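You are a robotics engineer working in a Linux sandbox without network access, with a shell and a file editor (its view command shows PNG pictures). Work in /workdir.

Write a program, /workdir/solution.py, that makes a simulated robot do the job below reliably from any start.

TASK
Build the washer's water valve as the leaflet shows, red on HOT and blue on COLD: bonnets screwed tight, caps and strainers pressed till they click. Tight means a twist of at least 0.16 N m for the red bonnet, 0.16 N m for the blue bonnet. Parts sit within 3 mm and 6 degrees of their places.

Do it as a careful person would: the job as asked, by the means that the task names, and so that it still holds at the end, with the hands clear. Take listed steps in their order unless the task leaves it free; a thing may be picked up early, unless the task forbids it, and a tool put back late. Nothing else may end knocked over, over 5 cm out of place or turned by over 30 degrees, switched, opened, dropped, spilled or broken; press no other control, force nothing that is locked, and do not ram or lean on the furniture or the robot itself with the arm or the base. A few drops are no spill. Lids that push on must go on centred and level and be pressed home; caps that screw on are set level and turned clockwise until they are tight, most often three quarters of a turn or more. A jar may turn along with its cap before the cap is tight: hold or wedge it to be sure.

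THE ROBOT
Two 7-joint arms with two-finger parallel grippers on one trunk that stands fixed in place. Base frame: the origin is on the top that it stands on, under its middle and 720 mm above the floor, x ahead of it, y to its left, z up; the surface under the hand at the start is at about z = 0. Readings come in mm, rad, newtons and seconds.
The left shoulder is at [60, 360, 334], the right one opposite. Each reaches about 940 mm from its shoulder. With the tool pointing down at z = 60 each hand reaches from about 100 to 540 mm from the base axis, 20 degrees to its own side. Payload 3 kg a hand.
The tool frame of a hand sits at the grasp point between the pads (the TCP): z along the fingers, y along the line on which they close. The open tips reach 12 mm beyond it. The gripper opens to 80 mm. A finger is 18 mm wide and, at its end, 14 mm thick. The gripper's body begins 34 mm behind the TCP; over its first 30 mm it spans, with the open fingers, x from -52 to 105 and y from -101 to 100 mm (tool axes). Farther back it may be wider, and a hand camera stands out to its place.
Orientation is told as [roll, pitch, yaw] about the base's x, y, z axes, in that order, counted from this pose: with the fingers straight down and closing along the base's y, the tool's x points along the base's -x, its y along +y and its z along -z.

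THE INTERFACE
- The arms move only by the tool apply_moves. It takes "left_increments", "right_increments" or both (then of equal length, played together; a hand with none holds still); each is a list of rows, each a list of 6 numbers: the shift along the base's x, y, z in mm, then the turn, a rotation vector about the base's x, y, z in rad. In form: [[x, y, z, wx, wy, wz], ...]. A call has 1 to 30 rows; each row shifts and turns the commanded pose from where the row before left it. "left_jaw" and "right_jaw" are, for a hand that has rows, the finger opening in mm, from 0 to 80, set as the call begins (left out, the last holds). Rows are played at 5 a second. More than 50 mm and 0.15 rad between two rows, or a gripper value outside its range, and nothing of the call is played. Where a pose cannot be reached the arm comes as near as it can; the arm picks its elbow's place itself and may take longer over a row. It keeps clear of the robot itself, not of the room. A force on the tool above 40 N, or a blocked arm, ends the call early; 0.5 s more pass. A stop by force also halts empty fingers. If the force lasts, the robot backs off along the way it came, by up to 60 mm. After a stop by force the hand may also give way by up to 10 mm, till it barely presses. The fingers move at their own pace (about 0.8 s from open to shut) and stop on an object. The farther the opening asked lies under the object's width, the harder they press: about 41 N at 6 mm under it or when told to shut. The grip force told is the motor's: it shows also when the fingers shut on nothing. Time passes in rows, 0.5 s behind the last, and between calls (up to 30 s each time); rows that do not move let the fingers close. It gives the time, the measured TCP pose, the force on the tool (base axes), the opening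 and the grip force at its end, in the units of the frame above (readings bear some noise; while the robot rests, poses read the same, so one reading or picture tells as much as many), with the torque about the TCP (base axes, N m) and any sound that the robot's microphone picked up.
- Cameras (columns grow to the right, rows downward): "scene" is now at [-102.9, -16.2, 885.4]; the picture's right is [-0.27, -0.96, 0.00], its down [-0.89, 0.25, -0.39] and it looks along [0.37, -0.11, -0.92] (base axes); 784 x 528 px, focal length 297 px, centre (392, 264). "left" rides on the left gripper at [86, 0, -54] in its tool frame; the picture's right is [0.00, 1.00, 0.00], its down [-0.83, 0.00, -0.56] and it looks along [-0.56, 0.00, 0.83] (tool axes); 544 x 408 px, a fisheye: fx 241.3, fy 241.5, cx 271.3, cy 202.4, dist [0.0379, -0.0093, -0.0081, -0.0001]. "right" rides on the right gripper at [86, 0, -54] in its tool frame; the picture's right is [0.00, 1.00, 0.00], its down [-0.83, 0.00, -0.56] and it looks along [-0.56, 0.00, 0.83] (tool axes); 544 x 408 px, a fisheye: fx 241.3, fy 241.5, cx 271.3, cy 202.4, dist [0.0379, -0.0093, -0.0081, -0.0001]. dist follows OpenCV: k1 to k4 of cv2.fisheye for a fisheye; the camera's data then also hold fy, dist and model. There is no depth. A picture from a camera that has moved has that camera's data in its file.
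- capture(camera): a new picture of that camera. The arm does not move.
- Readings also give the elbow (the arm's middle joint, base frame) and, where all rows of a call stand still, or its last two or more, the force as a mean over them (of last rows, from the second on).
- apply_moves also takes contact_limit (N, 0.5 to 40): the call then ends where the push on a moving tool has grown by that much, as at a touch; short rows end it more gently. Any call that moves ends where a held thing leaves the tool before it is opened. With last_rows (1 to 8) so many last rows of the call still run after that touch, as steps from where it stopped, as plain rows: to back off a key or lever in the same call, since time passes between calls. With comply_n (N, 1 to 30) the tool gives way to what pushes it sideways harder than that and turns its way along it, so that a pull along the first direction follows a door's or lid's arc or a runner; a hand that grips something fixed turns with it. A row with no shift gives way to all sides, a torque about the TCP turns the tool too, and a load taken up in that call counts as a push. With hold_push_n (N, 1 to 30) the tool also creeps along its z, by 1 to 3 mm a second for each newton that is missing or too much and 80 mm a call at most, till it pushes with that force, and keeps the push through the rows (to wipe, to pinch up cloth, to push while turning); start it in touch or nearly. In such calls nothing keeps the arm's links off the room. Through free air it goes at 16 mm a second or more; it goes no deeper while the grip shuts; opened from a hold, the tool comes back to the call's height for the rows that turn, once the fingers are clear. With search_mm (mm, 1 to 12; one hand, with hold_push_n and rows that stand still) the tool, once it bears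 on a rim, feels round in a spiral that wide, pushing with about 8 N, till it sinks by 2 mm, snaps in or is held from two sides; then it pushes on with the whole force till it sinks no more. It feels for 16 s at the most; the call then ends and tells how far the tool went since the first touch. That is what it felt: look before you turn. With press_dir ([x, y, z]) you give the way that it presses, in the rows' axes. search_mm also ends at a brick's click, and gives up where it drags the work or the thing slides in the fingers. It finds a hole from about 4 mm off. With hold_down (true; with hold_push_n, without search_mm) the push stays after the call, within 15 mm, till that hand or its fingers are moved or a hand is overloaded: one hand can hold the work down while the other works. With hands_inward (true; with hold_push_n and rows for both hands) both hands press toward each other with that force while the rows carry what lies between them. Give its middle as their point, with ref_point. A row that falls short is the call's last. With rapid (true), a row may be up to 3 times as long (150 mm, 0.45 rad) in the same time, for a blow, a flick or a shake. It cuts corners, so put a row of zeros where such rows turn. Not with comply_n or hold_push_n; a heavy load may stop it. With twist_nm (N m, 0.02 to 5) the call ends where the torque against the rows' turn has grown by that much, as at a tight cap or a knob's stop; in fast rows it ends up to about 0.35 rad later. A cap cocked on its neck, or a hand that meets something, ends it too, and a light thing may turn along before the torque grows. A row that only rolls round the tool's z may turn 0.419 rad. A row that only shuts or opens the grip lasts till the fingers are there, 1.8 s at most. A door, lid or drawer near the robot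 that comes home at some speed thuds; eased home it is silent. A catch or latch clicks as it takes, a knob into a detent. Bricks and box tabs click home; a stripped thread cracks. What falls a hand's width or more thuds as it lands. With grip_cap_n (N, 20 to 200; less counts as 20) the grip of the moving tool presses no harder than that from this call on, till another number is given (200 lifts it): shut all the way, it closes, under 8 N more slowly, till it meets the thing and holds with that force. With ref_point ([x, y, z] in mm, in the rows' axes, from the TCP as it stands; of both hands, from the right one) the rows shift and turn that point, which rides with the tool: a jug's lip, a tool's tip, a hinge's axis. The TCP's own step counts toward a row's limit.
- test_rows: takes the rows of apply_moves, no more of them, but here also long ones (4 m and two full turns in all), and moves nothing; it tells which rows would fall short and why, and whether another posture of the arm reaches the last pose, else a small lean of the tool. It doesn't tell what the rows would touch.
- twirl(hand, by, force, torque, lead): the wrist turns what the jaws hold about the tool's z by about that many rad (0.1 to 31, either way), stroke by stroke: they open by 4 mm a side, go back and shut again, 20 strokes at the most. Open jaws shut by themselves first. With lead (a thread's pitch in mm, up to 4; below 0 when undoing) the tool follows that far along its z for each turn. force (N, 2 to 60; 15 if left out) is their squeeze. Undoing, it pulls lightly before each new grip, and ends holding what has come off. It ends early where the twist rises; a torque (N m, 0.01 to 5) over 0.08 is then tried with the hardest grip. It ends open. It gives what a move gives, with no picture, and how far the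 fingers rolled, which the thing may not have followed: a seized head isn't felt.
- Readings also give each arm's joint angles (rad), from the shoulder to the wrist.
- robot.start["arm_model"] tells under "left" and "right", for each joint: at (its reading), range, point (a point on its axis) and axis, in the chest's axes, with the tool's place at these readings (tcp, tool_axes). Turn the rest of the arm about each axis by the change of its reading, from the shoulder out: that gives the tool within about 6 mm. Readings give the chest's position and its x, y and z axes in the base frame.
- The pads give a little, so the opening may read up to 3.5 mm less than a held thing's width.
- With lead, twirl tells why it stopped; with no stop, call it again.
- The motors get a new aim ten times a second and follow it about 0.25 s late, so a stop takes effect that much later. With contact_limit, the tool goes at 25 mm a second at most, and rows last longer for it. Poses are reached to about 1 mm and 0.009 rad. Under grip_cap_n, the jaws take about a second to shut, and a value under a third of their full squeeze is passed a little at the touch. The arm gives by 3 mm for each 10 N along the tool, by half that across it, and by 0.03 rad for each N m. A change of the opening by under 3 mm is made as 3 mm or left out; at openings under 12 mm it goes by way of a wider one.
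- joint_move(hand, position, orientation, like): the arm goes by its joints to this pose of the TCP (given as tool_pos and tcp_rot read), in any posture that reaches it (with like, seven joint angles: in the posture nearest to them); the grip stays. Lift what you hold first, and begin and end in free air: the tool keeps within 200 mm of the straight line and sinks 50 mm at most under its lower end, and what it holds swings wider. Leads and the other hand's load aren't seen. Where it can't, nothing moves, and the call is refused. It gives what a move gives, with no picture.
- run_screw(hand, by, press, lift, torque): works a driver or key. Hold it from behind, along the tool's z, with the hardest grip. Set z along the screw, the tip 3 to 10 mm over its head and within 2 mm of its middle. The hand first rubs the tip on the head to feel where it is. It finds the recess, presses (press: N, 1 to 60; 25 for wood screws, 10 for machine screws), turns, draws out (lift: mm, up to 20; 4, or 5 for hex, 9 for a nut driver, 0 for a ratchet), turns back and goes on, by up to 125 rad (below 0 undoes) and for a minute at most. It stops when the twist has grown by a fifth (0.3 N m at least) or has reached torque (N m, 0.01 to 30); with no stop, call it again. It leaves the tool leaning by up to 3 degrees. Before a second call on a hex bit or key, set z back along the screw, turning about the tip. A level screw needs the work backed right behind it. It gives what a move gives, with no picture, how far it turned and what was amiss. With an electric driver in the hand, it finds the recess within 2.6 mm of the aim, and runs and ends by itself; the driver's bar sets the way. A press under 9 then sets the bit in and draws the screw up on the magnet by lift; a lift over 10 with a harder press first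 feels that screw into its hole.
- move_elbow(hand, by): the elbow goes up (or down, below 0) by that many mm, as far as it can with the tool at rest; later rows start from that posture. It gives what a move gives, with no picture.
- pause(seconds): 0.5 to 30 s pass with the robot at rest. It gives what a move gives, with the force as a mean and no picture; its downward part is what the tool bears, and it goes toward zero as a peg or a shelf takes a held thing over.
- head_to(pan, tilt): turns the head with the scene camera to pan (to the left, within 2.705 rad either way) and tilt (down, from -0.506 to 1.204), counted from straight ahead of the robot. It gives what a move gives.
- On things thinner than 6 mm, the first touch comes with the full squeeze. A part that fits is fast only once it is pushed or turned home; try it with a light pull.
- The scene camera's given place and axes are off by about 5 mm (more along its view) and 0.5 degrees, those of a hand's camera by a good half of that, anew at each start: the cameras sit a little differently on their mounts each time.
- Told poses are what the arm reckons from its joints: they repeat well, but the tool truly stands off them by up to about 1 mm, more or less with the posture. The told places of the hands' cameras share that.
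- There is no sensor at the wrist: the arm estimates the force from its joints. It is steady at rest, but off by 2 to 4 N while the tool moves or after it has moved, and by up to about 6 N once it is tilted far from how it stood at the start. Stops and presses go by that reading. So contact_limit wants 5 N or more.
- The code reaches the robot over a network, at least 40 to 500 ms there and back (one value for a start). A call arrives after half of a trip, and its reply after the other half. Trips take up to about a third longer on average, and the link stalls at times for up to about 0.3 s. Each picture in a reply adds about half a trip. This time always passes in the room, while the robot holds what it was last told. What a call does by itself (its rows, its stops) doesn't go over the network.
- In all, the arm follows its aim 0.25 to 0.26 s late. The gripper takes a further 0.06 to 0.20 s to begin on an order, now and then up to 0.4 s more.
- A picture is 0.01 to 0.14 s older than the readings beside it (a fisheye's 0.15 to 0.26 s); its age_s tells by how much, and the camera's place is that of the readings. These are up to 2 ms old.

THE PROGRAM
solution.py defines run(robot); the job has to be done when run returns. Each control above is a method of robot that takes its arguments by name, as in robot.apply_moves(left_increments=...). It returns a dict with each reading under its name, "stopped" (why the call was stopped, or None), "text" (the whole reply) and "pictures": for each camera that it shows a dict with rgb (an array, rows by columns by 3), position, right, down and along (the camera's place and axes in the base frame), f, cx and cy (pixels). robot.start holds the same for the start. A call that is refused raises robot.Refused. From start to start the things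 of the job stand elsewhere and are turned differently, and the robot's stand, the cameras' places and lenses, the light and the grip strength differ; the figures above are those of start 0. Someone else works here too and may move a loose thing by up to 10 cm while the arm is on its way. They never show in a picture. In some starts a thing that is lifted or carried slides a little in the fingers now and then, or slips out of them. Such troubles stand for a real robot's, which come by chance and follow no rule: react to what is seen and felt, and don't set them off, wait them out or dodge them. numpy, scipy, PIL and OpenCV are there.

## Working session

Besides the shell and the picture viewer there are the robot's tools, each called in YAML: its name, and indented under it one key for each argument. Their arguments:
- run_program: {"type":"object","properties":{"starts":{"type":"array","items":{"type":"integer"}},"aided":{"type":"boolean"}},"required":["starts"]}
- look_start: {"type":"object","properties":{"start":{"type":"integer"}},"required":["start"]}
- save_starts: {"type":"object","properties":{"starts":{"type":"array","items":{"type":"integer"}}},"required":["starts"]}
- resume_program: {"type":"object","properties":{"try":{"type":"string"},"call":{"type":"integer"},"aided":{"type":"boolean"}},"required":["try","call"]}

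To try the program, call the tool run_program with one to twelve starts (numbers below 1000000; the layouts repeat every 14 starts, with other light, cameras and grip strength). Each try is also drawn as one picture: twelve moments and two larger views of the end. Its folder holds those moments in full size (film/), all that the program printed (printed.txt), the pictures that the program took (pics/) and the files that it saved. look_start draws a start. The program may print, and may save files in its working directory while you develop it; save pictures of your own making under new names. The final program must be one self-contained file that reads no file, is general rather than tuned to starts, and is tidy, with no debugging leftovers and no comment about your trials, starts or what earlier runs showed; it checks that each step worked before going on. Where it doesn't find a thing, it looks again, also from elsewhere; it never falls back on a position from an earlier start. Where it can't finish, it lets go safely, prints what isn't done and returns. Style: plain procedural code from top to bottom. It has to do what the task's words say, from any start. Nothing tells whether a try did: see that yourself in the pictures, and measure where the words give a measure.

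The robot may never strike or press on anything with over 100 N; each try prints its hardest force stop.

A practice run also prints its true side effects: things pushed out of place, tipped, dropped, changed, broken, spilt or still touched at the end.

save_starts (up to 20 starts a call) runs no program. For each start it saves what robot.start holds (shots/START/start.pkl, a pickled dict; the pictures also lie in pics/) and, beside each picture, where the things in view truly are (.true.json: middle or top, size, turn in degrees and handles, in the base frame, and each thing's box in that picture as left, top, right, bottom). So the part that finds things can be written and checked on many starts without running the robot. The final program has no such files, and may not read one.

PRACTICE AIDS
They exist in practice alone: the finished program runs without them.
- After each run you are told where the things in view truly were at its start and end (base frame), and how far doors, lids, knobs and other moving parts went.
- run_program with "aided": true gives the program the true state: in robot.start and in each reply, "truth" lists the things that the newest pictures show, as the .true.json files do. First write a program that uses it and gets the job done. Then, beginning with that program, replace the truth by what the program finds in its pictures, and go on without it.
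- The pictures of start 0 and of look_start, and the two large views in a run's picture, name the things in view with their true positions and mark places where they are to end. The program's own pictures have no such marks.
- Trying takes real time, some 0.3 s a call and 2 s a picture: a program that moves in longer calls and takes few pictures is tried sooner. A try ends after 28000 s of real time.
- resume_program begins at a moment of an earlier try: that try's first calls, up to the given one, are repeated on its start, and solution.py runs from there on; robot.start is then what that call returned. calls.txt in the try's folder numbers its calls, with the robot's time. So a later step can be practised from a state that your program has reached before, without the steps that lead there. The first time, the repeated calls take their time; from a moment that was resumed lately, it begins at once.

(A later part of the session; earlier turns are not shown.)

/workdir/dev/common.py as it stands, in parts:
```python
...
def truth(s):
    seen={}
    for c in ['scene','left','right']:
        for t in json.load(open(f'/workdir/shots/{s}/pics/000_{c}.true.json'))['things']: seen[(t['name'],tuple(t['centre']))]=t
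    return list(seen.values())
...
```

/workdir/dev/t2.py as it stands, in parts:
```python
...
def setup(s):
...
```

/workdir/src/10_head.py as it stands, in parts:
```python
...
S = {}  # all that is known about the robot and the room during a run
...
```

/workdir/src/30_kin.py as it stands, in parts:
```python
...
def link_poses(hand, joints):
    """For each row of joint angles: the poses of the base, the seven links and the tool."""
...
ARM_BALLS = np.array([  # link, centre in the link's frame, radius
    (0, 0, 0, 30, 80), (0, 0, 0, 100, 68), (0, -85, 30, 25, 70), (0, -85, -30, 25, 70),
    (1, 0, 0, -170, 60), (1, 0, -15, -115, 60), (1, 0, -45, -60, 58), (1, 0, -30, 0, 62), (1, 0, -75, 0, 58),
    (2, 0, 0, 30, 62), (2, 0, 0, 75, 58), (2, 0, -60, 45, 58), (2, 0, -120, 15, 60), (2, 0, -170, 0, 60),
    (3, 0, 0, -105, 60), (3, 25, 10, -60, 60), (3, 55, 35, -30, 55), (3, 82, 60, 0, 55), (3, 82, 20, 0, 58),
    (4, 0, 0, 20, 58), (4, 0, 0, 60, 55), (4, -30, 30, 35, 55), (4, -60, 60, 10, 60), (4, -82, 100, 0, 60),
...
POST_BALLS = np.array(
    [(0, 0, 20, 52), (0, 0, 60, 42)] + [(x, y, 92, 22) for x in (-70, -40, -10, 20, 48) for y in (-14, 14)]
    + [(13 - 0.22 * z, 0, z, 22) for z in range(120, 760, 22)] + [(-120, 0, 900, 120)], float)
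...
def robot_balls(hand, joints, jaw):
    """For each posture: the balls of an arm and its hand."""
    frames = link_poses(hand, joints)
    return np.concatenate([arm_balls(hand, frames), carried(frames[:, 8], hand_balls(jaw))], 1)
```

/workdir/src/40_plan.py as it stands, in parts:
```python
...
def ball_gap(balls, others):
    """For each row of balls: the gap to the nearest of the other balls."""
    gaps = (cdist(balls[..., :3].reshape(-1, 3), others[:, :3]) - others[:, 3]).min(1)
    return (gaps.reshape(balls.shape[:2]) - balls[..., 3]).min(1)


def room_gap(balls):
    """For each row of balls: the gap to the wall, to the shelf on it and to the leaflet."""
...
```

```bash
cd /workdir && cat dev/e3.py dev/e5.py dev/common.py dev/t2.py dev/mont.py
```

```text
np.set_printoptions(precision=2,suppress=True,linewidth=170)
NAMES={'black diaphragm':'diaphragm','steel plunger':'plunger','solenoid coil':'coil','red coil cap':'red cap','blue coil cap':'blue cap','inlet strainer':'strainer','plunger holder':'holder'}
def true_pose(t):
    k=NAMES.get(t['name'],t['name'])
    T=pose(t['centre'],np.radians(t['yaw'])*UP)@pose(turn=(0,np.radians(t['tilt']),0))@pose((0,-6.5 if k=='coil' else 0,-t['size'][2]/2))
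    return k,T
def take_truth(tr,hand=None):
    if isinstance(tr,dict): tr=tr.get('things',tr)
    for t in tr:
        k,T=true_pose(t)
        if k=='leaflet': S['leaflet']=T; continue
        if T[2,3]>27 or k not in SHAPES: continue
        c=[x for x in S['loose'] if x['kind']==k]
        c.sort(key=lambda x:np.linalg.norm(x['pose'][:3,3]-T[:3,3]))
        most=(2 if k in('diaphragm','plunger','coil','strainer') else 1)-sum(f['kind']==k for f in S['fixed'])
        if c and (np.linalg.norm(c[0]['pose'][:3,3]-T[:3,3])<15 or len(c)>=most):
            if np.linalg.norm(c[0]['pose'][:3,3]-T[:3,3])>4: print('   truth moved',k,c[0]['pose'][:3,3],T[:3,3])
            c[0]['pose']=T
        elif len(c)<most: S['loose'].append(dict(kind=k,pose=T))
    p=[t['pose'] for t in S['loose'] if t['kind']=='plunger']
    if len(p)==2 and not any(t['kind']=='holder' for t in S['loose']): S['loose'].append(dict(kind='holder',pose=pose((p[0][:3,3]+p[1][:3,3])/2*(1,1,0),heading(p[0])*UP)))
def look(camera):
    note(S["robot"].pause(seconds=0.5))
    reply = S["robot"].capture(camera=camera)
    S['truth']=reply['truth']; take_truth(reply['truth'])
    return make_view(camera, reply["pictures"][camera])
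KEEP=[]
def work_with(hand):
    if S["working"] not in (None, hand): travel(S["working"], S["rest"][S["working"]])
    S["working"] = hand
def say(tag,hand,r,goal=None):
    print('  ',tag,r['clock'],'z',r[hand+'_tool_pos'][2],'' if goal is None else S['tool'][hand][:3,3]-goal[:3,3],'F',r[hand+'_ft_force'],'T',r[hand+'_torque'],'w',r[hand+'_grip_width'],r[hand+'_finger_force'],str(r['stopped'])[-200:].replace('the commanded pose now lies on the row\'s line, as far along as the tool got','').replace('the force on the tool changed by as much as was asked','touch'),{k:v for k,v in r.items() if not k.startswith(('left_','right_','chest','head','text','clock','stopped','pictures','truth','left j','right j'))})
def calib(hand):
    work_with(hand); V=S['fixed'][0]['pose']; views=[]
    for yaw in (0,1.6,3.2,4.7):
        tools=[V@pose((0,-25,0))@tool_pose((0,0,125),yaw,lean)@pose((-25,0,0)) for lean in (0,.25,-.25,.4)]
        f=best_approaches(hand,surroundings(hand),tools,80,1,S['joints'][hand],1)
        if f: travel(hand,f[0][2]); views.append(look(hand))
    M,V2,share=calibrate(hand,views,V)
    print('calib',hand,len(views),M[:3,3],np.degrees(turn_between(np.eye(4),M)),V2[:3,3],np.degrees(heading(V2)),share)
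    S['mount'][hand]=M
    if hand==S['builder']: S['fixed'][0]['pose']=V2
def pick(hand,thing,tool,posture):
    work_with(hand); travel(hand,posture); kind=thing['kind']
    before=thing['pose']; view=look(hand)
    if np.linalg.norm(thing['pose'][:3,3]-before[:3,3])>6: return None
    frame=pose(middle_of(thing))
    T,share=fit_thing(view,kind,thing['pose'],[2,2,.2,1e-3,1e-3,.05 if kind=='coil' or not is_upright(thing) else 1e-3],(4,3,2,2),frame)
    print('  fit',kind,'-truth',T[:3,3]-thing['pose'][:3,3],round(share,2))
    tool=T@np.linalg.inv(before)@tool if not is_upright(thing) or kind=='coil' else shifted(tool,(T[:3,3]-before[:3,3])*(1,1,0))
    jaw=GRIPS[family(kind)][3]
    slide(hand,shifted(tool,45*UP),jaw=jaw)
    say('down',hand,slide(hand,tool,contact_limit=8),tool)
    say('shut',hand,set_jaw(hand,0),tool)
    in_hand=np.linalg.inv(S['tool'][hand])@T; print('  offset',(in_hand-np.linalg.inv(tool)@T)[:3,3]); in_hand=np.linalg.inv(tool)@T
    S['loose']=[t for t in S['loose'] if t is not thing]
    say('lift',hand,slide(hand,shifted(S['tool'][hand],LIFT*UP),step=15))
    return in_hand
def load_of(kind,in_hand):
    return np.array([np.r_[P[:3,3]+k*P[:3,2]*max(h[2]-h[0],0)*1,h[0]] for P,h,rd,_ in placed(in_hand,SHAPES[kind]) for k in (-1,1)])
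def held(hand,kind,in_hand,view):
    tool=S['tool'][hand]
    T,share=fit_thing(view,kind,tool@in_hand,[1.5,.5,1,.01,.04,.01],(4,3,2,2),tool)
    new=np.linalg.inv(tool)@T
    print('  held',kind,np.round(np.r_[tool[:3,3],in_hand[:3,3]],1),(new-in_hand)[:3,3],np.degrees(turn_between(in_hand,new)),round(share,2),[(t['centre'],t['tilt'],t['yaw']) for t in S['truth'] if NAMES.get(t['name'],t['name'])==kind and np.linalg.norm(t['centre']-tool[:3,3])<45],apply(tool@in_hand,middle_height(kind)*UP))
    KEEP.append((kind,hand,in_hand,tool,view['told'],S['mount'][hand],S['jaw'][hand],S['joints'][hand],S['truth'],(view['rgb']).astype(np.uint8))); import pickle; pickle.dump(KEEP,open('held.pkl','wb'))
    return new
def put(hand,thing,in_hand,tilt):
    kind=thing['kind']
    tool,q,P=best_put(hand,thing,in_hand,tilt,S['joints'][hand])
    travel(hand,q); view=look(hand); held(hand,kind,in_hand,view)
    slide(hand,shifted(tool,12*UP))
    say('put',hand,slide(hand,shifted(tool,-2*UP),step=2.5,contact_limit=5),tool)
    say('open',hand,set_jaw(hand,GRIPS[family(kind)][3]),tool)
    S['load'][hand]=np.zeros((0,4))
    slide(hand,shifted(S['tool'][hand],LIFT*UP)); set_jaw(hand,80)
    thing['pose']=P; S['loose'].append(thing); look(hand); print('  put at',P[:3,3],'is',thing['pose'][:3,3],np.degrees(tilt_of(thing)))
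def fetch(kind):
    for n in range(6):
        thing=min((t for t in S['loose'] if t['kind']==kind),key=lambda t:np.linalg.norm(t['pose'][:3,3]-S['middle']))
        hand,tool,q,tilt=next_step(thing); print('step',kind,hand,tool[:3,3],'lean',round(np.arcsin(tool[2,0]),2),tilt)
        if hand not in S['mount']: calib(hand)
        in_hand=pick(hand,thing,tool,q)
        if in_hand is None: continue
        S['load'][hand]=load_of(kind,in_hand)
        if S['jaw'][hand]<3: print('LOST'); S['load'][hand]=np.zeros((0,4)); set_jaw(hand,80); look(hand); continue
        if tilt is None: return in_hand
        put(hand,thing,in_hand,tilt)
SITES={'diaphragm':(0,44,32,7),'bonnet':(0,41,42,12),'plunger':(0,62,56,40),'coil':(0,58,72,57),'cap':(0,92,40,23),'strainer':(-56,29,46,12)}
def fit_part(kind,colour):
    hand=S['builder']; in_hand=fetch(kind); y,z,rise,entry=SITES[family(kind)]
    site=pose((SEAT_X[colour],y,z)); V=S['fixed'][0]['pose']
    spins=[0] if kind=='coil' else SPINS
    tools=[V@site@pose(turn=a*UP)@np.linalg.inv(in_hand) for a in spins]
    f=best_approaches(hand,surroundings(hand),tools,GRIPS[family(kind)][3],rise,S['joints'][hand])
    if not f: print('no approach'); f=best_approaches(hand,surroundings(hand,S['fixed']),tools,GRIPS[family(kind)][3],rise,S['joints'][hand])
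    _,tool,q=f[0]; travel(hand,q); view=look(hand)
    V2,share=fit_valve(view,V); print('  valve',V2[:3,3]-V[:3,3],np.degrees(turn_between(V,V2)),round(share,2))
    held(hand,kind,in_hand,view); new=in_hand
    tool=shifted(tool,apply(V2,site[:3,3])-apply(tool,new[:3,3])*(1,1,0)-apply(tool,in_hand[:3,3])*UP)
    above=shifted(tool,(entry+4)*UP)
    say('above',hand,slide(hand,above),above)
    d=tool[2,3]-3-S['tool'][hand][2,3]; n=min(int(-d/2.5)+1,30)
    r=play(hand,[[0,0,d/n,0,0,0]]*n,contact_limit=6); say('in',hand,r,tool)
    if S['tool'][hand][2,3]>tool[2,3]+entry-3.5 and family(kind)!='bonnet':
        look(hand)
        r=play(hand,np.zeros((5,6)),hold_push_n=8,search_mm=3); say('search',hand,r,tool)
    if family(kind) in('cap','strainer'):
        for F in (10,18,28):
            r=play(hand,np.zeros((8,6)),hold_push_n=F); say(f'press{F}',hand,r,tool)
            if 'click' in r['text']: break
    if family(kind)=='bonnet':
        look(hand)
        for k in range(3):
            r=note(S['robot'].twirl(hand=hand,by=12,force=30,torque=0.22,lead=2)); say('twirl',hand,r,tool)
            if 'twist' in r['text'] or r['stopped']: break
    say('open',hand,set_jaw(hand,GRIPS[family(kind)][3]),tool)
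    S['load'][hand]=np.zeros((0,4))
    slide(hand,shifted(S['tool'][hand],45*UP)); set_jaw(hand,80)
    S['fixed'].append(dict(kind=kind,pose=V@site)); look(hand)
    print('  DONE',kind,'want',(V@site)[:3,3]+middle_height(kind)*UP,[(t['centre'],t['tilt'],t['yaw']) for t in S['truth'] if NAMES.get(t['name'],t['name'])==kind and t['centre'][2]>35])
def run(robot):
    S.update(robot=robot,aim={},joints={},tool={},jaw={},mount={},fixed=[],loose=[],load={h:np.zeros((0,4)) for h in HANDS},working=None)
    note(robot.start); take_truth(robot.start['truth'])
    a=np.degrees(heading(S['leaflet'])); yaw=-90 if -110<a<-70 else -45 if a>-70 else -135
    c={-90:(250,-150),-45:(283,-212),-135:(283,212)}[yaw]
    V=pose((*c,0),np.radians(yaw)*UP)@pose((0,19.5,0))
    S['wall']=np.r_[V[:3,1],V[:3,1]@V[:3,3]+510]; S['middle']=V[:3,3]; S['fixed']=[dict(kind='valve',pose=V)]; S['table']=V@pose((0,87,0))
    S['builder']='left' if c[1]<0 else 'right'
    S['rest']={h:resting_posture(h) for h in HANDS}
    note(robot.apply_moves(left_increments=[[0,0,25,0,0,0]]*2,right_increments=[[0,0,0,0,0,0]]*2) if c[1]<0 else robot.apply_moves(right_increments=[[0,0,25,0,0,0]]*2))
    for h in sorted(HANDS,key=lambda h:h==S['builder']): travel(h,S['rest'][h])
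    look('scene'); calib(S['builder'])
    for fam in ('diaphragm','bonnet','plunger','coil','cap','strainer'):
        for colour in SEAT_X:
            fit_part(colour+' '+fam if fam in('bonnet','cap') else fam,colour)
    travel(S['builder'],S['rest'][S['builder']])
np.set_printoptions(precision=2,suppress=True,linewidth=170)
def run(robot):
    S.update(robot=robot,aim={},joints={},tool={},jaw={},mount={},fixed=[],loose=[],load={h:np.zeros((0,4)) for h in HANDS},working=None)
    note(robot.pause(seconds=.5)); h='left'
    T0=S['tool'][h].copy(); q0=S['joints'][h].copy(); print(T0,q0,np.degrees(heading(T0)))
    def jm(T,like=True):
        qs=postures(h,T,.01); q=qs[np.argmin(joint_distance(qs,S['joints'][h]))]
        angles = Rotation.from_matrix(T[:3, :3] @ DOWN[:3, :3]).as_euler("xyz")
        try:
            note(robot.joint_move(hand=h,position=T[:3,3].tolist(),orientation=angles.tolist(),**({'like':q.tolist()} if like else {}))); print('ok',T[:3,3],S['joints'][h]-q); return True
        except robot.Refused as e: print('refused',T[:3,3],q,e); return False
    for d in [(-5,12,0),(-10,25,0),(-20,50,0),(-37,100,0),(-75,200,-25),(-75,200,0),(-75,200,30),(0,0,30),(20,0,0),(-20,0,0)]:
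        if jm(shifted(T0,d)): slide(h,T0)
import sys,glob,json,pickle,time,os
sys.path.insert(0,'/workdir/dev')
from mont import mont
exec(''.join(open(f).read() for f in sorted(glob.glob('/workdir/src/*.py'))))
np.set_printoptions(precision=2,suppress=True,linewidth=170)
def start(s):
    d=pickle.load(open(f'/workdir/shots/{s}/start.pkl','rb'))
    S.clear(); S.update(aim={},working=None,joints={},tool={},jaw={},mount={},fixed=[],loose=[],load={h:np.zeros((0,4)) for h in HANDS}); note(d)
    return d
def truth(s):
    seen={}
    for c in ['scene','left','right']:
        for t in json.load(open(f'/workdir/shots/{s}/pics/000_{c}.true.json'))['things']: seen[(t['name'],tuple(t['centre']))]=t
    return list(seen.values())
NAMES={'black diaphragm':'diaphragm','steel plunger':'plunger','solenoid coil':'coil','red coil cap':'red cap','blue coil cap':'blue cap','inlet strainer':'strainer','plunger holder':'holder'}
def true_pose(t):
    k=NAMES.get(t['name'],t['name'])
    T=pose(t['centre'],np.radians(t['yaw'])*UP)@pose(turn=(0,np.radians(t['tilt']),0))@pose((0,-6.5 if k=='coil' else 0,-t['size'][2]/2))
    return k,T
def loadpic(path):
    path=path.replace('.png','')
    c=json.load(open(path+'.json')); c['rgb']=cv2.imread(path+'.png')[:,:,::-1].copy(); return c
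def bgr(v): return np.ascontiguousarray(v['rgb'][:,:,::-1].clip(0,255).astype(np.uint8))
def outline(im,m,col=(0,255,255)):
    cs,_=cv2.findContours(m.astype(np.uint8),cv2.RETR_LIST,cv2.CHAIN_APPROX_NONE); cv2.drawContours(im,cs,-1,col,1)
exec(open('dev/common.py').read())
def setup(s):
    d=start(s); v=make_view('scene',d['pictures']['scene'])
    L=s%14
    yaw={12:-90,2:-135,6:-135,9:-135}.get(L,-45); c={12:(250,-150),2:(283,212),6:(283,212),9:(283,212)}.get(L,(283,-212))
    V=pose((*c,0),np.radians(yaw)*UP)@pose((0,19.5,0))
    S['wall']=np.r_[V[:3,1],V[:3,1]@V[:3,3]+510]; S['middle']=V[:3,3]
    S['fixed']=[dict(kind='valve',pose=V)]
    pl=[]
    for t in truth(s):
        k,T=true_pose(t)
        if k=='leaflet': S['leaflet']=T
        else: S['loose'].append(dict(kind=k,pose=T))
    S['table']=V@pose((0,87,0))
    S['rest']={h:resting_posture(h) for h in HANDS}; S['joints'].update(S['rest']); S['working']=None
    S['builder']='left' if c[1]<0 else 'right'
    if not any(t['kind']=='holder' for t in S['loose']):
        a,b=[t['pose'][:3,3] for t in S['loose'] if t['kind']=='plunger'] if sum(t['kind']=='plunger' for t in S['loose'])==2 else (np.array([158,123,6.]),np.array([158-49,123-27,6.]))
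        S['loose'].append(dict(kind='holder',pose=pose((a+b)/2*(1,1,0),np.arctan2(*(a-b)[1::-1])*UP)))
    return d
import cv2,numpy as np,glob,sys
def mont(ims,cols,out,labels=None):
    h=max(i.shape[0] for i in ims); w=max(i.shape[1] for i in ims)
    W=np.zeros((h*((len(ims)+cols-1)//cols),w*cols,3),np.uint8)
    for k,i in enumerate(ims):
        i=np.ascontiguousarray(i if i.ndim==3 else np.dstack([i]*3))
        if labels: cv2.putText(i,str(labels[k]),(3,14),0,.5,(0,255,255),1)
        W[k//cols*h:k//cols*h+i.shape[0],k%cols*w:k%cols*w+i.shape[1]]=i
    cv2.imwrite(out,W)
if __name__=='__main__':
    s=float(sys.argv[1]); f=sys.argv[3:]
    mont([cv2.resize(cv2.imread(i),None,fx=s,fy=s,interpolation=cv2.INTER_AREA if s<1 else cv2.INTER_CUBIC) for i in f],int(sys.argv[2]),'a.png',[i.split('/')[-1][:-4] for i in f])
```

resume_program:
  try: "010_start3"
  call: 107
  aided: true

```text
start 3: the program ran to its end; ended at 216 s after 18 calls; force stops 0; side effects: wv bonnet hot is still touched; picture: runs/011_start3/film.png
truly, at the start (base frame, mm): black diaphragm middle [295.0, 10.0, 9.0], turned 167.0 degrees; steel plunger middle [462.0, -249.0, 32.0], turned -12.0 degrees; solenoid coil middle [183.0, 0.0, 17.0], turned 175.0 degrees; black diaphragm middle [350.0, -365.0, 9.0], turned -18.0 degrees; steel plunger middle [517.0, -260.0, 32.0], turned -12.0 degrees; solenoid coil middle [635.0, -428.0, 17.0], turned 180.0 degrees; red bonnet middle [531.0, -519.0, 16.0], turned -38.0 degrees; red coil cap middle [155.0, -138.0, 13.0], turned -91.0 degrees; inlet strainer middle [141.0, -265.0, 14.0], turned 69.0 degrees; blue bonnet middle [45.0, -162.0, 16.0], turned -149.0 degrees; blue coil cap middle [269.0, -552.0, 13.0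], turned 74.0 degrees; inlet strainer middle [422.0, -311.0, 14.0], turned -113.0 degrees; leaflet middle [603.0, -57.0, 133.0], turned -32.0 degrees; plunger holder middle [490.0, -254.0, 11.0], turned -12.0 degrees
truly, at the end (base frame, mm): black diaphragm middle [325.0, -228.0, 52.0], turned 165.0 degrees; steel plunger middle [462.0, -249.0, 32.0], turned -12.0 degrees; solenoid coil middle [183.0, 0.0, 17.0], turned 175.0 degrees; black diaphragm middle [268.0, -172.0, 52.0], turned -15.0 degrees; steel plunger middle [517.0, -260.0, 32.0], turned -12.0 degrees; solenoid coil middle [635.0, -428.0, 17.0], turned 180.0 degrees; red bonnet middle [336.0, -373.0, 124.0], turned 61.0 degrees; red coil cap middle [155.0, -138.0, 13.0], turned -91.0 degrees; inlet strainer middle [141.0, -265.0, 14.0], turned 69.0 degrees; blue bonnet middle [45.0, -162.0, 16.0], turned -149.0 degrees; blue coil cap middle [269.0, -552.0, 13.0], turned 74.0 degrees; inlet strainer middle [422.0, -311.0, 14.0], turned -113.0 degrees; plunger holder middle [490.0, -254.0, 11.0], turned -12.0 degrees; leaflet middle [603.0, -57.0, 133.0], turned -32.0 degrees
[[  -0.26    0.96    0.01  335.1 ]
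 [   0.96    0.26   -0.02 -372.4 ]
 [  -0.02    0.     -1.    134.9 ]
 [   0.      0.      0.      1.  ]] [ 0.84  1.12  0.7   1.   -0.67  1.2   0.15] -74.71060267075899
ok [ 330.1 -360.4  134.9] [ 0. -0. -0.  0.  0. -0.  0.]
ok [ 325.1 -347.4  134.9] [-0.  0.  0. -0. -0.  0.  0.]
ok [ 315.1 -322.4  134.9] [ 0.01 -0.01 -0.01  0.    0.01 -0.   -0.  ]
ok [ 298.1 -272.4  134.9] [ 0.    0.   -0.   -0.01 -0.    0.01  0.  ]
ok [ 260.1 -172.4  109.9] [-0.  0.  0.  0. -0. -0. -0.]
refused [ 260.1 -172.4  134.9] [ 0.44  0.49  0.77  2.14 -0.54  0.69  0.27] it found no way there; nothing moved
refused [ 260.1 -172.4  164.9] [ 0.48  0.39  0.74  2.15 -0.4   0.72  0.18] it found no way there; nothing moved
ok [ 335.1 -372.4  164.9] [ 0.   -0.01 -0.01  0.01  0.01 -0.01 -0.  ]
ok [ 355.1 -372.4  134.9] [ 0.   -0.   -0.01  0.01  0.01 -0.01  0.  ]
refused [ 315.1 -372.4  134.9] [ 0.84  1.09  0.7   1.07 -0.67  1.17  0.19] it found no way there; nothing moved
```

```bash
cd /workdir && tail -5 runs/010_start3/calls.txt | cut -c1-400; tail -30 runs/010_start3/printed.txt | cut -c1-300
```

```text
103 186.3 s apply_moves
104 187.9 s apply_moves
105 189.8 s apply_moves
106 192.0 s joint_move
107 193.7 s joint_move
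  fit red bonnet -truth [-3.27  0.45  0.1 ] 0.78
   down 141.8 z 17.5 [0.25 0.15 0.34] F [-0.8, -0.9, 0.1] T [0.01, -0.22, 0.16] w 36.1 0.1 None {}
   shut 143.6 z 17.6 [0.25 0.15 0.44] F [-1.0, -1.0, 0.1] T [0.02, -0.21, 0.17] w 14.8 26.1 None {}
  offset [0.08 0.16 0.49]
   lift 145.5 z 93.1  F [0.0, -0.4, -1.8] T [0.09, 0.07, 0.02] w 14.8 26.1 None {}
  held red bonnet [ 335.6 -385.2  123.7  -40.9   -0.     8.9] [ 0.15 -0.38 -0.59] [ 0.04 -0.41  0.1 ] 0.74 [([335.0, -386.0, 114.0], 21, 60.0)] [ 335.55 -385.29  111.22]
   put 158.8 z 46.5 [ 0.23  0.34 -1.52] F [2.3, 2.5, 1.4] T [0.05, 0.25, 0.4] w 14.8 27.1 None {}
   open 160.4 z 46.5 [ 0.23  0.24 -1.52] F [2.3, 2.4, 1.7] T [0.05, 0.23, 0.39] w 35.6 0.1 None {}
   truth moved red bonnet [ 335.68 -385.59    0.  ] [ 343. -372.    0.]
  put at [ 335.68 -385.59    0.  ] is [ 343. -372.    0.] 0.0
step red bonnet left [ 343. -372.   42.] lean -0.0 None
  fit red bonnet -truth [-0.86  0.24 -0.07] 0.74
   down 186.3 z 41.6 [-0.14  0.26 -0.4 ] F [0.6, 0.5, -0.3] T [-0.13, 0.02, 0.24] w 35.6 0.1 None {}
   shut 187.9 z 42.2 [-0.04  0.26  0.2 ] F [1.1, 0.9, -0.2] T [-0.12, 0.09, 0.12] w 15.6 26.8 None {}
  offset [-0.18 -0.05  0.2 ]
   lift 189.8 z 118.7  F [0.3, 0.0, -1.1] T [-0.14, -0.03, -0.24] w 15.3 26.1 None {}
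Traceback (most recent call last):
  File "solution.py", line 1079, in run
    fit_part(colour+' '+fam if fam in('bonnet','cap') else fam,colour)
    ~~~~~~~~^^^^^^^^^^^^^^^^^^^^^^^^^^^^^^^^^^^^^^^^^^^^^^^^^^^^^^^^^^
  File "solution.py", line 1040, in fit_part
    _,tool,q=f[0]; travel(hand,q); view=look(hand)
                   ~~~~~~^^^^^^^^
  File "solution.py", line 526, in travel
    raise Trouble(f"the {hand} arm does not take its planned way")
<run_path>.Trouble: the left arm does not take its planned way
```

```bash
cd /workdir && ls runs/011_start3 runs/011_start3/film; cat runs/011_start3/calls.txt | tail -20
```

```text
runs/011_start3:
calls.txt
film
film.png
printed.txt
solution.py

runs/011_start3/film:
00_0s.png
01_20s.png
02_33s.png
03_50s.png
04_67s.png
05_85s.png
06_96s.png
07_118s.png
08_142s.png
09_171s.png
10_190s.png
11_216s.png
103 186.3 s apply_moves
104 187.9 s apply_moves
105 189.8 s apply_moves
106 190.9 s joint_move
107 192.0 s joint_move
108 193.4 s pause
109 194.6 s joint_move
110 195.6 s apply_moves
111 197.0 s joint_move
112 198.2 s apply_moves
113 199.8 s joint_move
114 201.2 s apply_moves
115 203.3 s joint_move
116 205.0 s apply_moves
117 207.8 s joint_move
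118 210.8 s apply_moves
119 212.5 s joint_move
120 213.6 s apply_moves
121 214.7 s joint_move
122 215.7 s apply_moves
```

View /workdir/runs/011_start3/film.png

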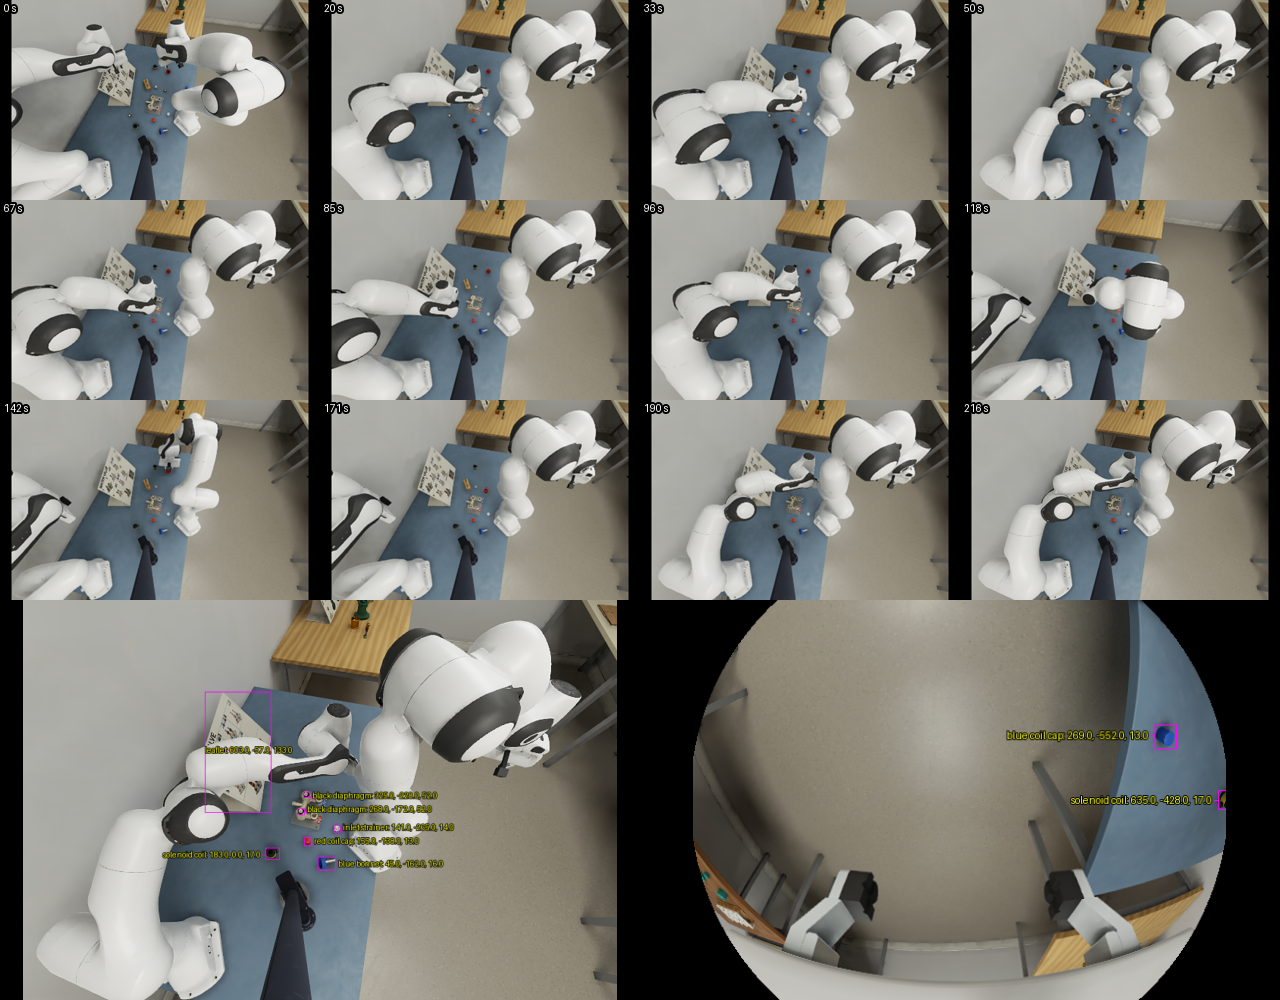

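```bash
cd /workdir && cat > dev/t5.py <<'E'
exec(open('dev/t2.py').read())
setup(3)
idle=robot_balls('right',S['rest']['right'],80)[0]
print(S['rest'])
q0=np.array([0.84,1.12,0.7,1.,-0.67,1.2,0.15])
def gaps(a,b):
    L=np.linspace(a,b,9); B=robot_balls('left',L,15)
    print('other',ball_gap(B,idle),'post',ball_gap(B[:,9:],POST_BALLS).min(),'room',room_gap(B[:,9:]))
    fr=link_poses('left',L); print('   wrist',fr[0,6,:3,3],fr[-1,6,:3,3],'elbow',fr[0,4,:3,3])
gaps(q0,np.array([0.44,0.49,0.77,2.14,-0.54,0.69,0.27]))
gaps(q0,np.array([0.84,1.09,0.7,1.07,-0.67,1.17,0.19]))
E
python3 dev/t5.py
```

```text
{'left': array([ 0.37, -0.9 ,  0.  ,  2.8 ,  0.  ,  1.24, -0.8 ]), 'right': array([-1.7 , -0.3 ,  0.  ,  2.6 ,  0.  ,  0.84, -0.8 ])}
other [ 24.96  31.87  41.41  34.33  35.1   45.54  65.3   91.85 122.36] post 176.00850772238357 room [152.65 158.42 175.96 175.65 157.84 140.42 118.59  98.03  78.42]
   wrist [ 323.31 -282.23  343.76] [260.6  -81.   339.34] elbow [228.62  92.25 414.88]
other [24.96 23.45 21.98 20.53 19.13 17.76 16.44 15.15 13.91] post 196.569932927661 room [152.65 153.43 154.21 154.99 155.78 156.57 157.35 158.14 158.93]
   wrist [ 323.31 -282.23  343.76] [ 306.43 -281.44  341.37] elbow [228.62  92.25 414.88]
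```

```bash
cd /workdir && cat >> dev/t5.py <<'E'
B=robot_balls('left',q0,15)[0]
D=cdist(B[:,:3],idle[:,:3])-B[:,3:]-idle[:,3]
for k in np.argsort(D.ravel())[:5]:
    i,j=divmod(k,D.shape[1]); print(D[i,j],i,B[i],j,idle[j],ARM_BALLS[i] if i<len(ARM_BALLS) else 'hand',ARM_BALLS[j] if j<len(ARM_BALLS) else 'hand')
E
python3 dev/t5.py | tail -5; grep -n "step\|Trouble" runs/010_start0/printed.txt | tail -4; grep -n "step\|Trouble" runs/010_start12/printed.txt | tail -4
```

```text
24.96063932754518 29 [ 243.83 -291.32  343.42   52.  ] 10 [ 134.37 -369.71  334.     58.  ] [ 5.  0. 80.  0. 52.] [ 2.  0.  0. 75. 58.]
45.81525534473121 29 [ 243.83 -291.32  343.42   52.  ] 11 [ 106.92 -348.24  391.32   58.  ] [ 5.  0. 80.  0. 52.] [  2.   0. -60.  45.  58.]
56.36646104758239 30 [ 278.6  -287.34  343.57   52.  ] 10 [ 134.37 -369.71  334.     58.  ] [ 5.  0. 45.  0. 52.] [ 2.  0.  0. 75. 58.]
56.57083363818853 29 [ 243.83 -291.32  343.42   52.  ] 9 [  89.75 -363.88  334.     62.  ] [ 5.  0. 80.  0. 52.] [ 2.  0.  0. 30. 62.]
64.88021165438545 28 [ 232.91 -240.58  362.32   42.  ] 10 [ 134.37 -369.71  334.     58.  ] [  5.   0.  85. -55.  42.] [ 2.  0.  0. 75. 58.]
37:step red bonnet right [ 420.6  -473.13   17.06] lean -0.4 0.36750229963393255
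48:step red bonnet left [ 360. -375.   42.] lean -0.0 None
66:    raise Trouble(f"the {hand} arm does not take its planned way")
67:<run_path>.Trouble: the left arm does not take its planned way
170:    if joint_step(hand, way[0]):
172:  File "solution.py", line 500, in joint_step
173:    raise Trouble(f"the {hand} arm fell short: {reply['stopped']}")
174:<run_path>.Trouble: the left arm fell short: stopped (left hand): the held thing left the tool; the commanded pose is now the measured one
```

```bash
cd /workdir && ls runs/010_start9/pics | head -8; python3 - <<'E'
exec(open('dev/common.py').read())
for s in range(14):
    for t in truth(s):
        if t['name']=='leaflet': print(s,t['centre'],t['yaw'],t['size'])
E
python3 dev/mont.py 0.62 3 shots/0/pics/000_scene.png shots/2/pics/000_scene.png shots/12/pics/000_scene.png $(ls runs/010_start0/pics/*scene.png | tail -1) $(ls runs/010_start9/pics/*scene.png | tail -1) $(ls runs/010_start12/pics/*scene.png | tail -1)
```

```text
000_left.json
000_left.png
000_right.json
000_right.png
000_scene.json
000_scene.png
009_scene.json
009_scene.png
0 [568.0, 10.0, 133.0] -49.0 [420.0, 193.0, 265.0]
1 [543.0, 15.0, 133.0] -49.0 [420.0, 193.0, 265.0]
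2 [600.0, 59.0, 133.0] -140.0 [420.0, 193.0, 265.0]
3 [603.0, -57.0, 133.0] -32.0 [420.0, 193.0, 265.0]
4 [552.0, 8.0, 133.0] -40.0 [420.0, 193.0, 265.0]
5 [558.0, 2.0, 133.0] -29.0 [420.0, 193.0, 265.0]
6 [568.0, -8.0, 133.0] -144.0 [420.0, 193.0, 265.0]
7 [499.0, 28.0, 133.0] -43.0 [420.0, 193.0, 265.0]
8 [577.0, -17.0, 133.0] -47.0 [420.0, 193.0, 265.0]
9 [572.0, 41.0, 133.0] -143.0 [420.0, 193.0, 265.0]
10 [517.0, 39.0, 133.0] -53.0 [420.0, 193.0, 265.0]
11 [553.0, 9.0, 133.0] -51.0 [420.0, 193.0, 265.0]
12 [561.0, -112.0, 133.0] -96.0 [420.0, 193.0, 265.0]
13 [558.0, -43.0, 133.0] -39.0 [420.0, 193.0, 265.0]
```

View /workdir/a.png

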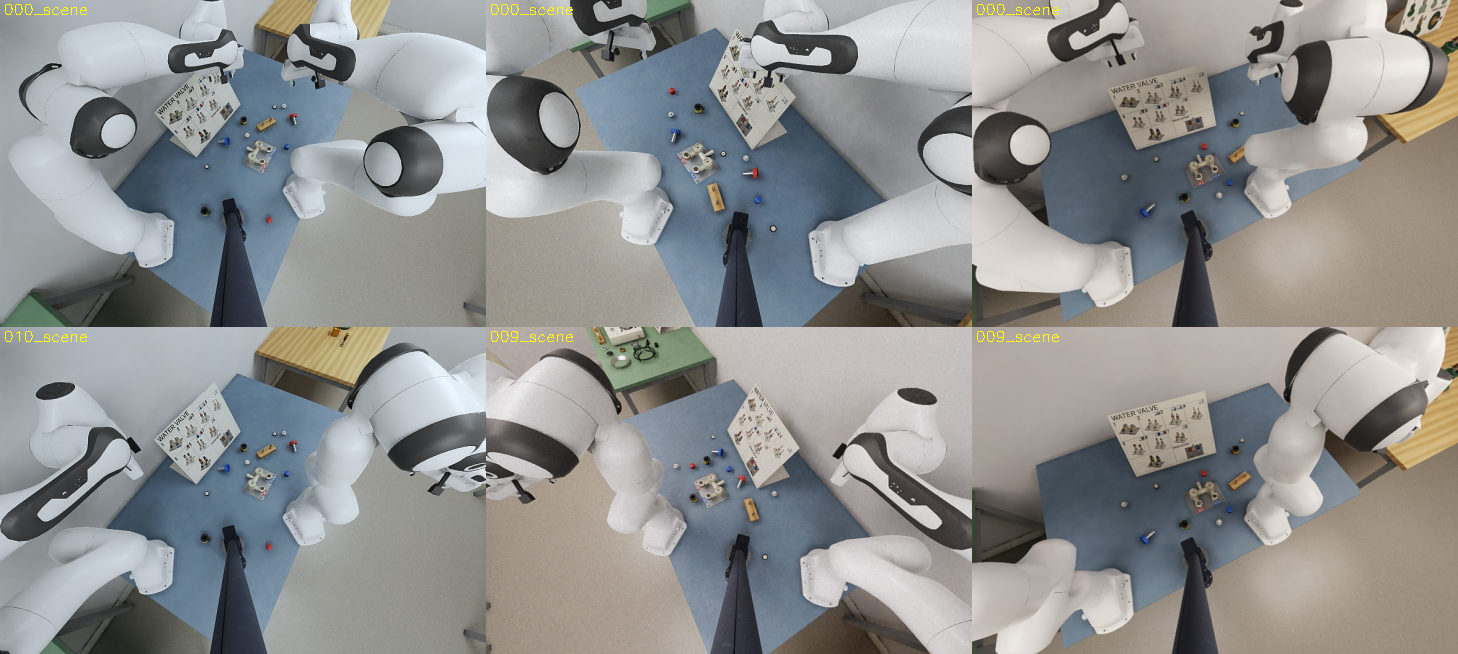

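```bash
cd /workdir && ls runs/010_start9/pics/*.png | wc -l; ls runs/010_start9/pics | grep -c true; ls runs/010_start9/pics/*.png | sed 's/.*\///' | tr '\n' ' '; cat runs/010_start9/pics/000_right.json | head -c 900
```

```text
70
0
000_left.png 000_right.png 000_scene.png 009_scene.png 016_right.png 020_right.png 024_right.png 027_right.png 035_left.png 040_left.png 045_left.png 055_left.png 064_left.png 074_right.png 085_right.png 090_right.png 097_right.png 105_right.png 118_right.png 126_right.png 129_right.png 138_right.png 146_right.png 153_right.png 162_right.png 169_right.png 173_right.png 183_right.png 187_right.png 196_right.png 204_left.png 213_left.png 221_left.png 230_right.png 239_right.png 243_right.png 252_right.png 256_right.png 264_right.png 272_right.png 276_right.png 283_right.png 291_right.png 294_right.png 302_right.png 309_right.png 314_right.png 323_right.png 330_right.png 335_right.png 346_right.png 354_right.png 358_right.png 365_right.png 375_right.png 380_right.png 387_right.png 397_right.png 405_left.png 412_left.png 419_left.png 429_right.png 436_right.png 446_right.png 451_right.png 460_right.png 467_right.png 470_right.png 477_right.png 488_right.png {"position": [492.6, -4.9, 407.1], "right": [-0.0014, 1.0, -0.0007], "down": [0.8271, 0.0015, 0.5621], "along": [0.5621, 0.0002, -0.8271], "f": 241.3, "cx": 271.3, "cy": 202.4, "fy": 241.5, "dist": [0.0379, -0.0093, -0.0081, -0.0001], "model": "fisheye", "age_s": 0.236}
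```

```bash
cd /workdir && P=runs/010_start9/pics; python3 dev/mont.py 0.9 3 $P/016_right.png $P/035_left.png $P/074_right.png $P/243_right.png $P/294_right.png $P/358_right.png $P/436_right.png $P/477_right.png $P/488_right.png
```

```text
(no output)
```

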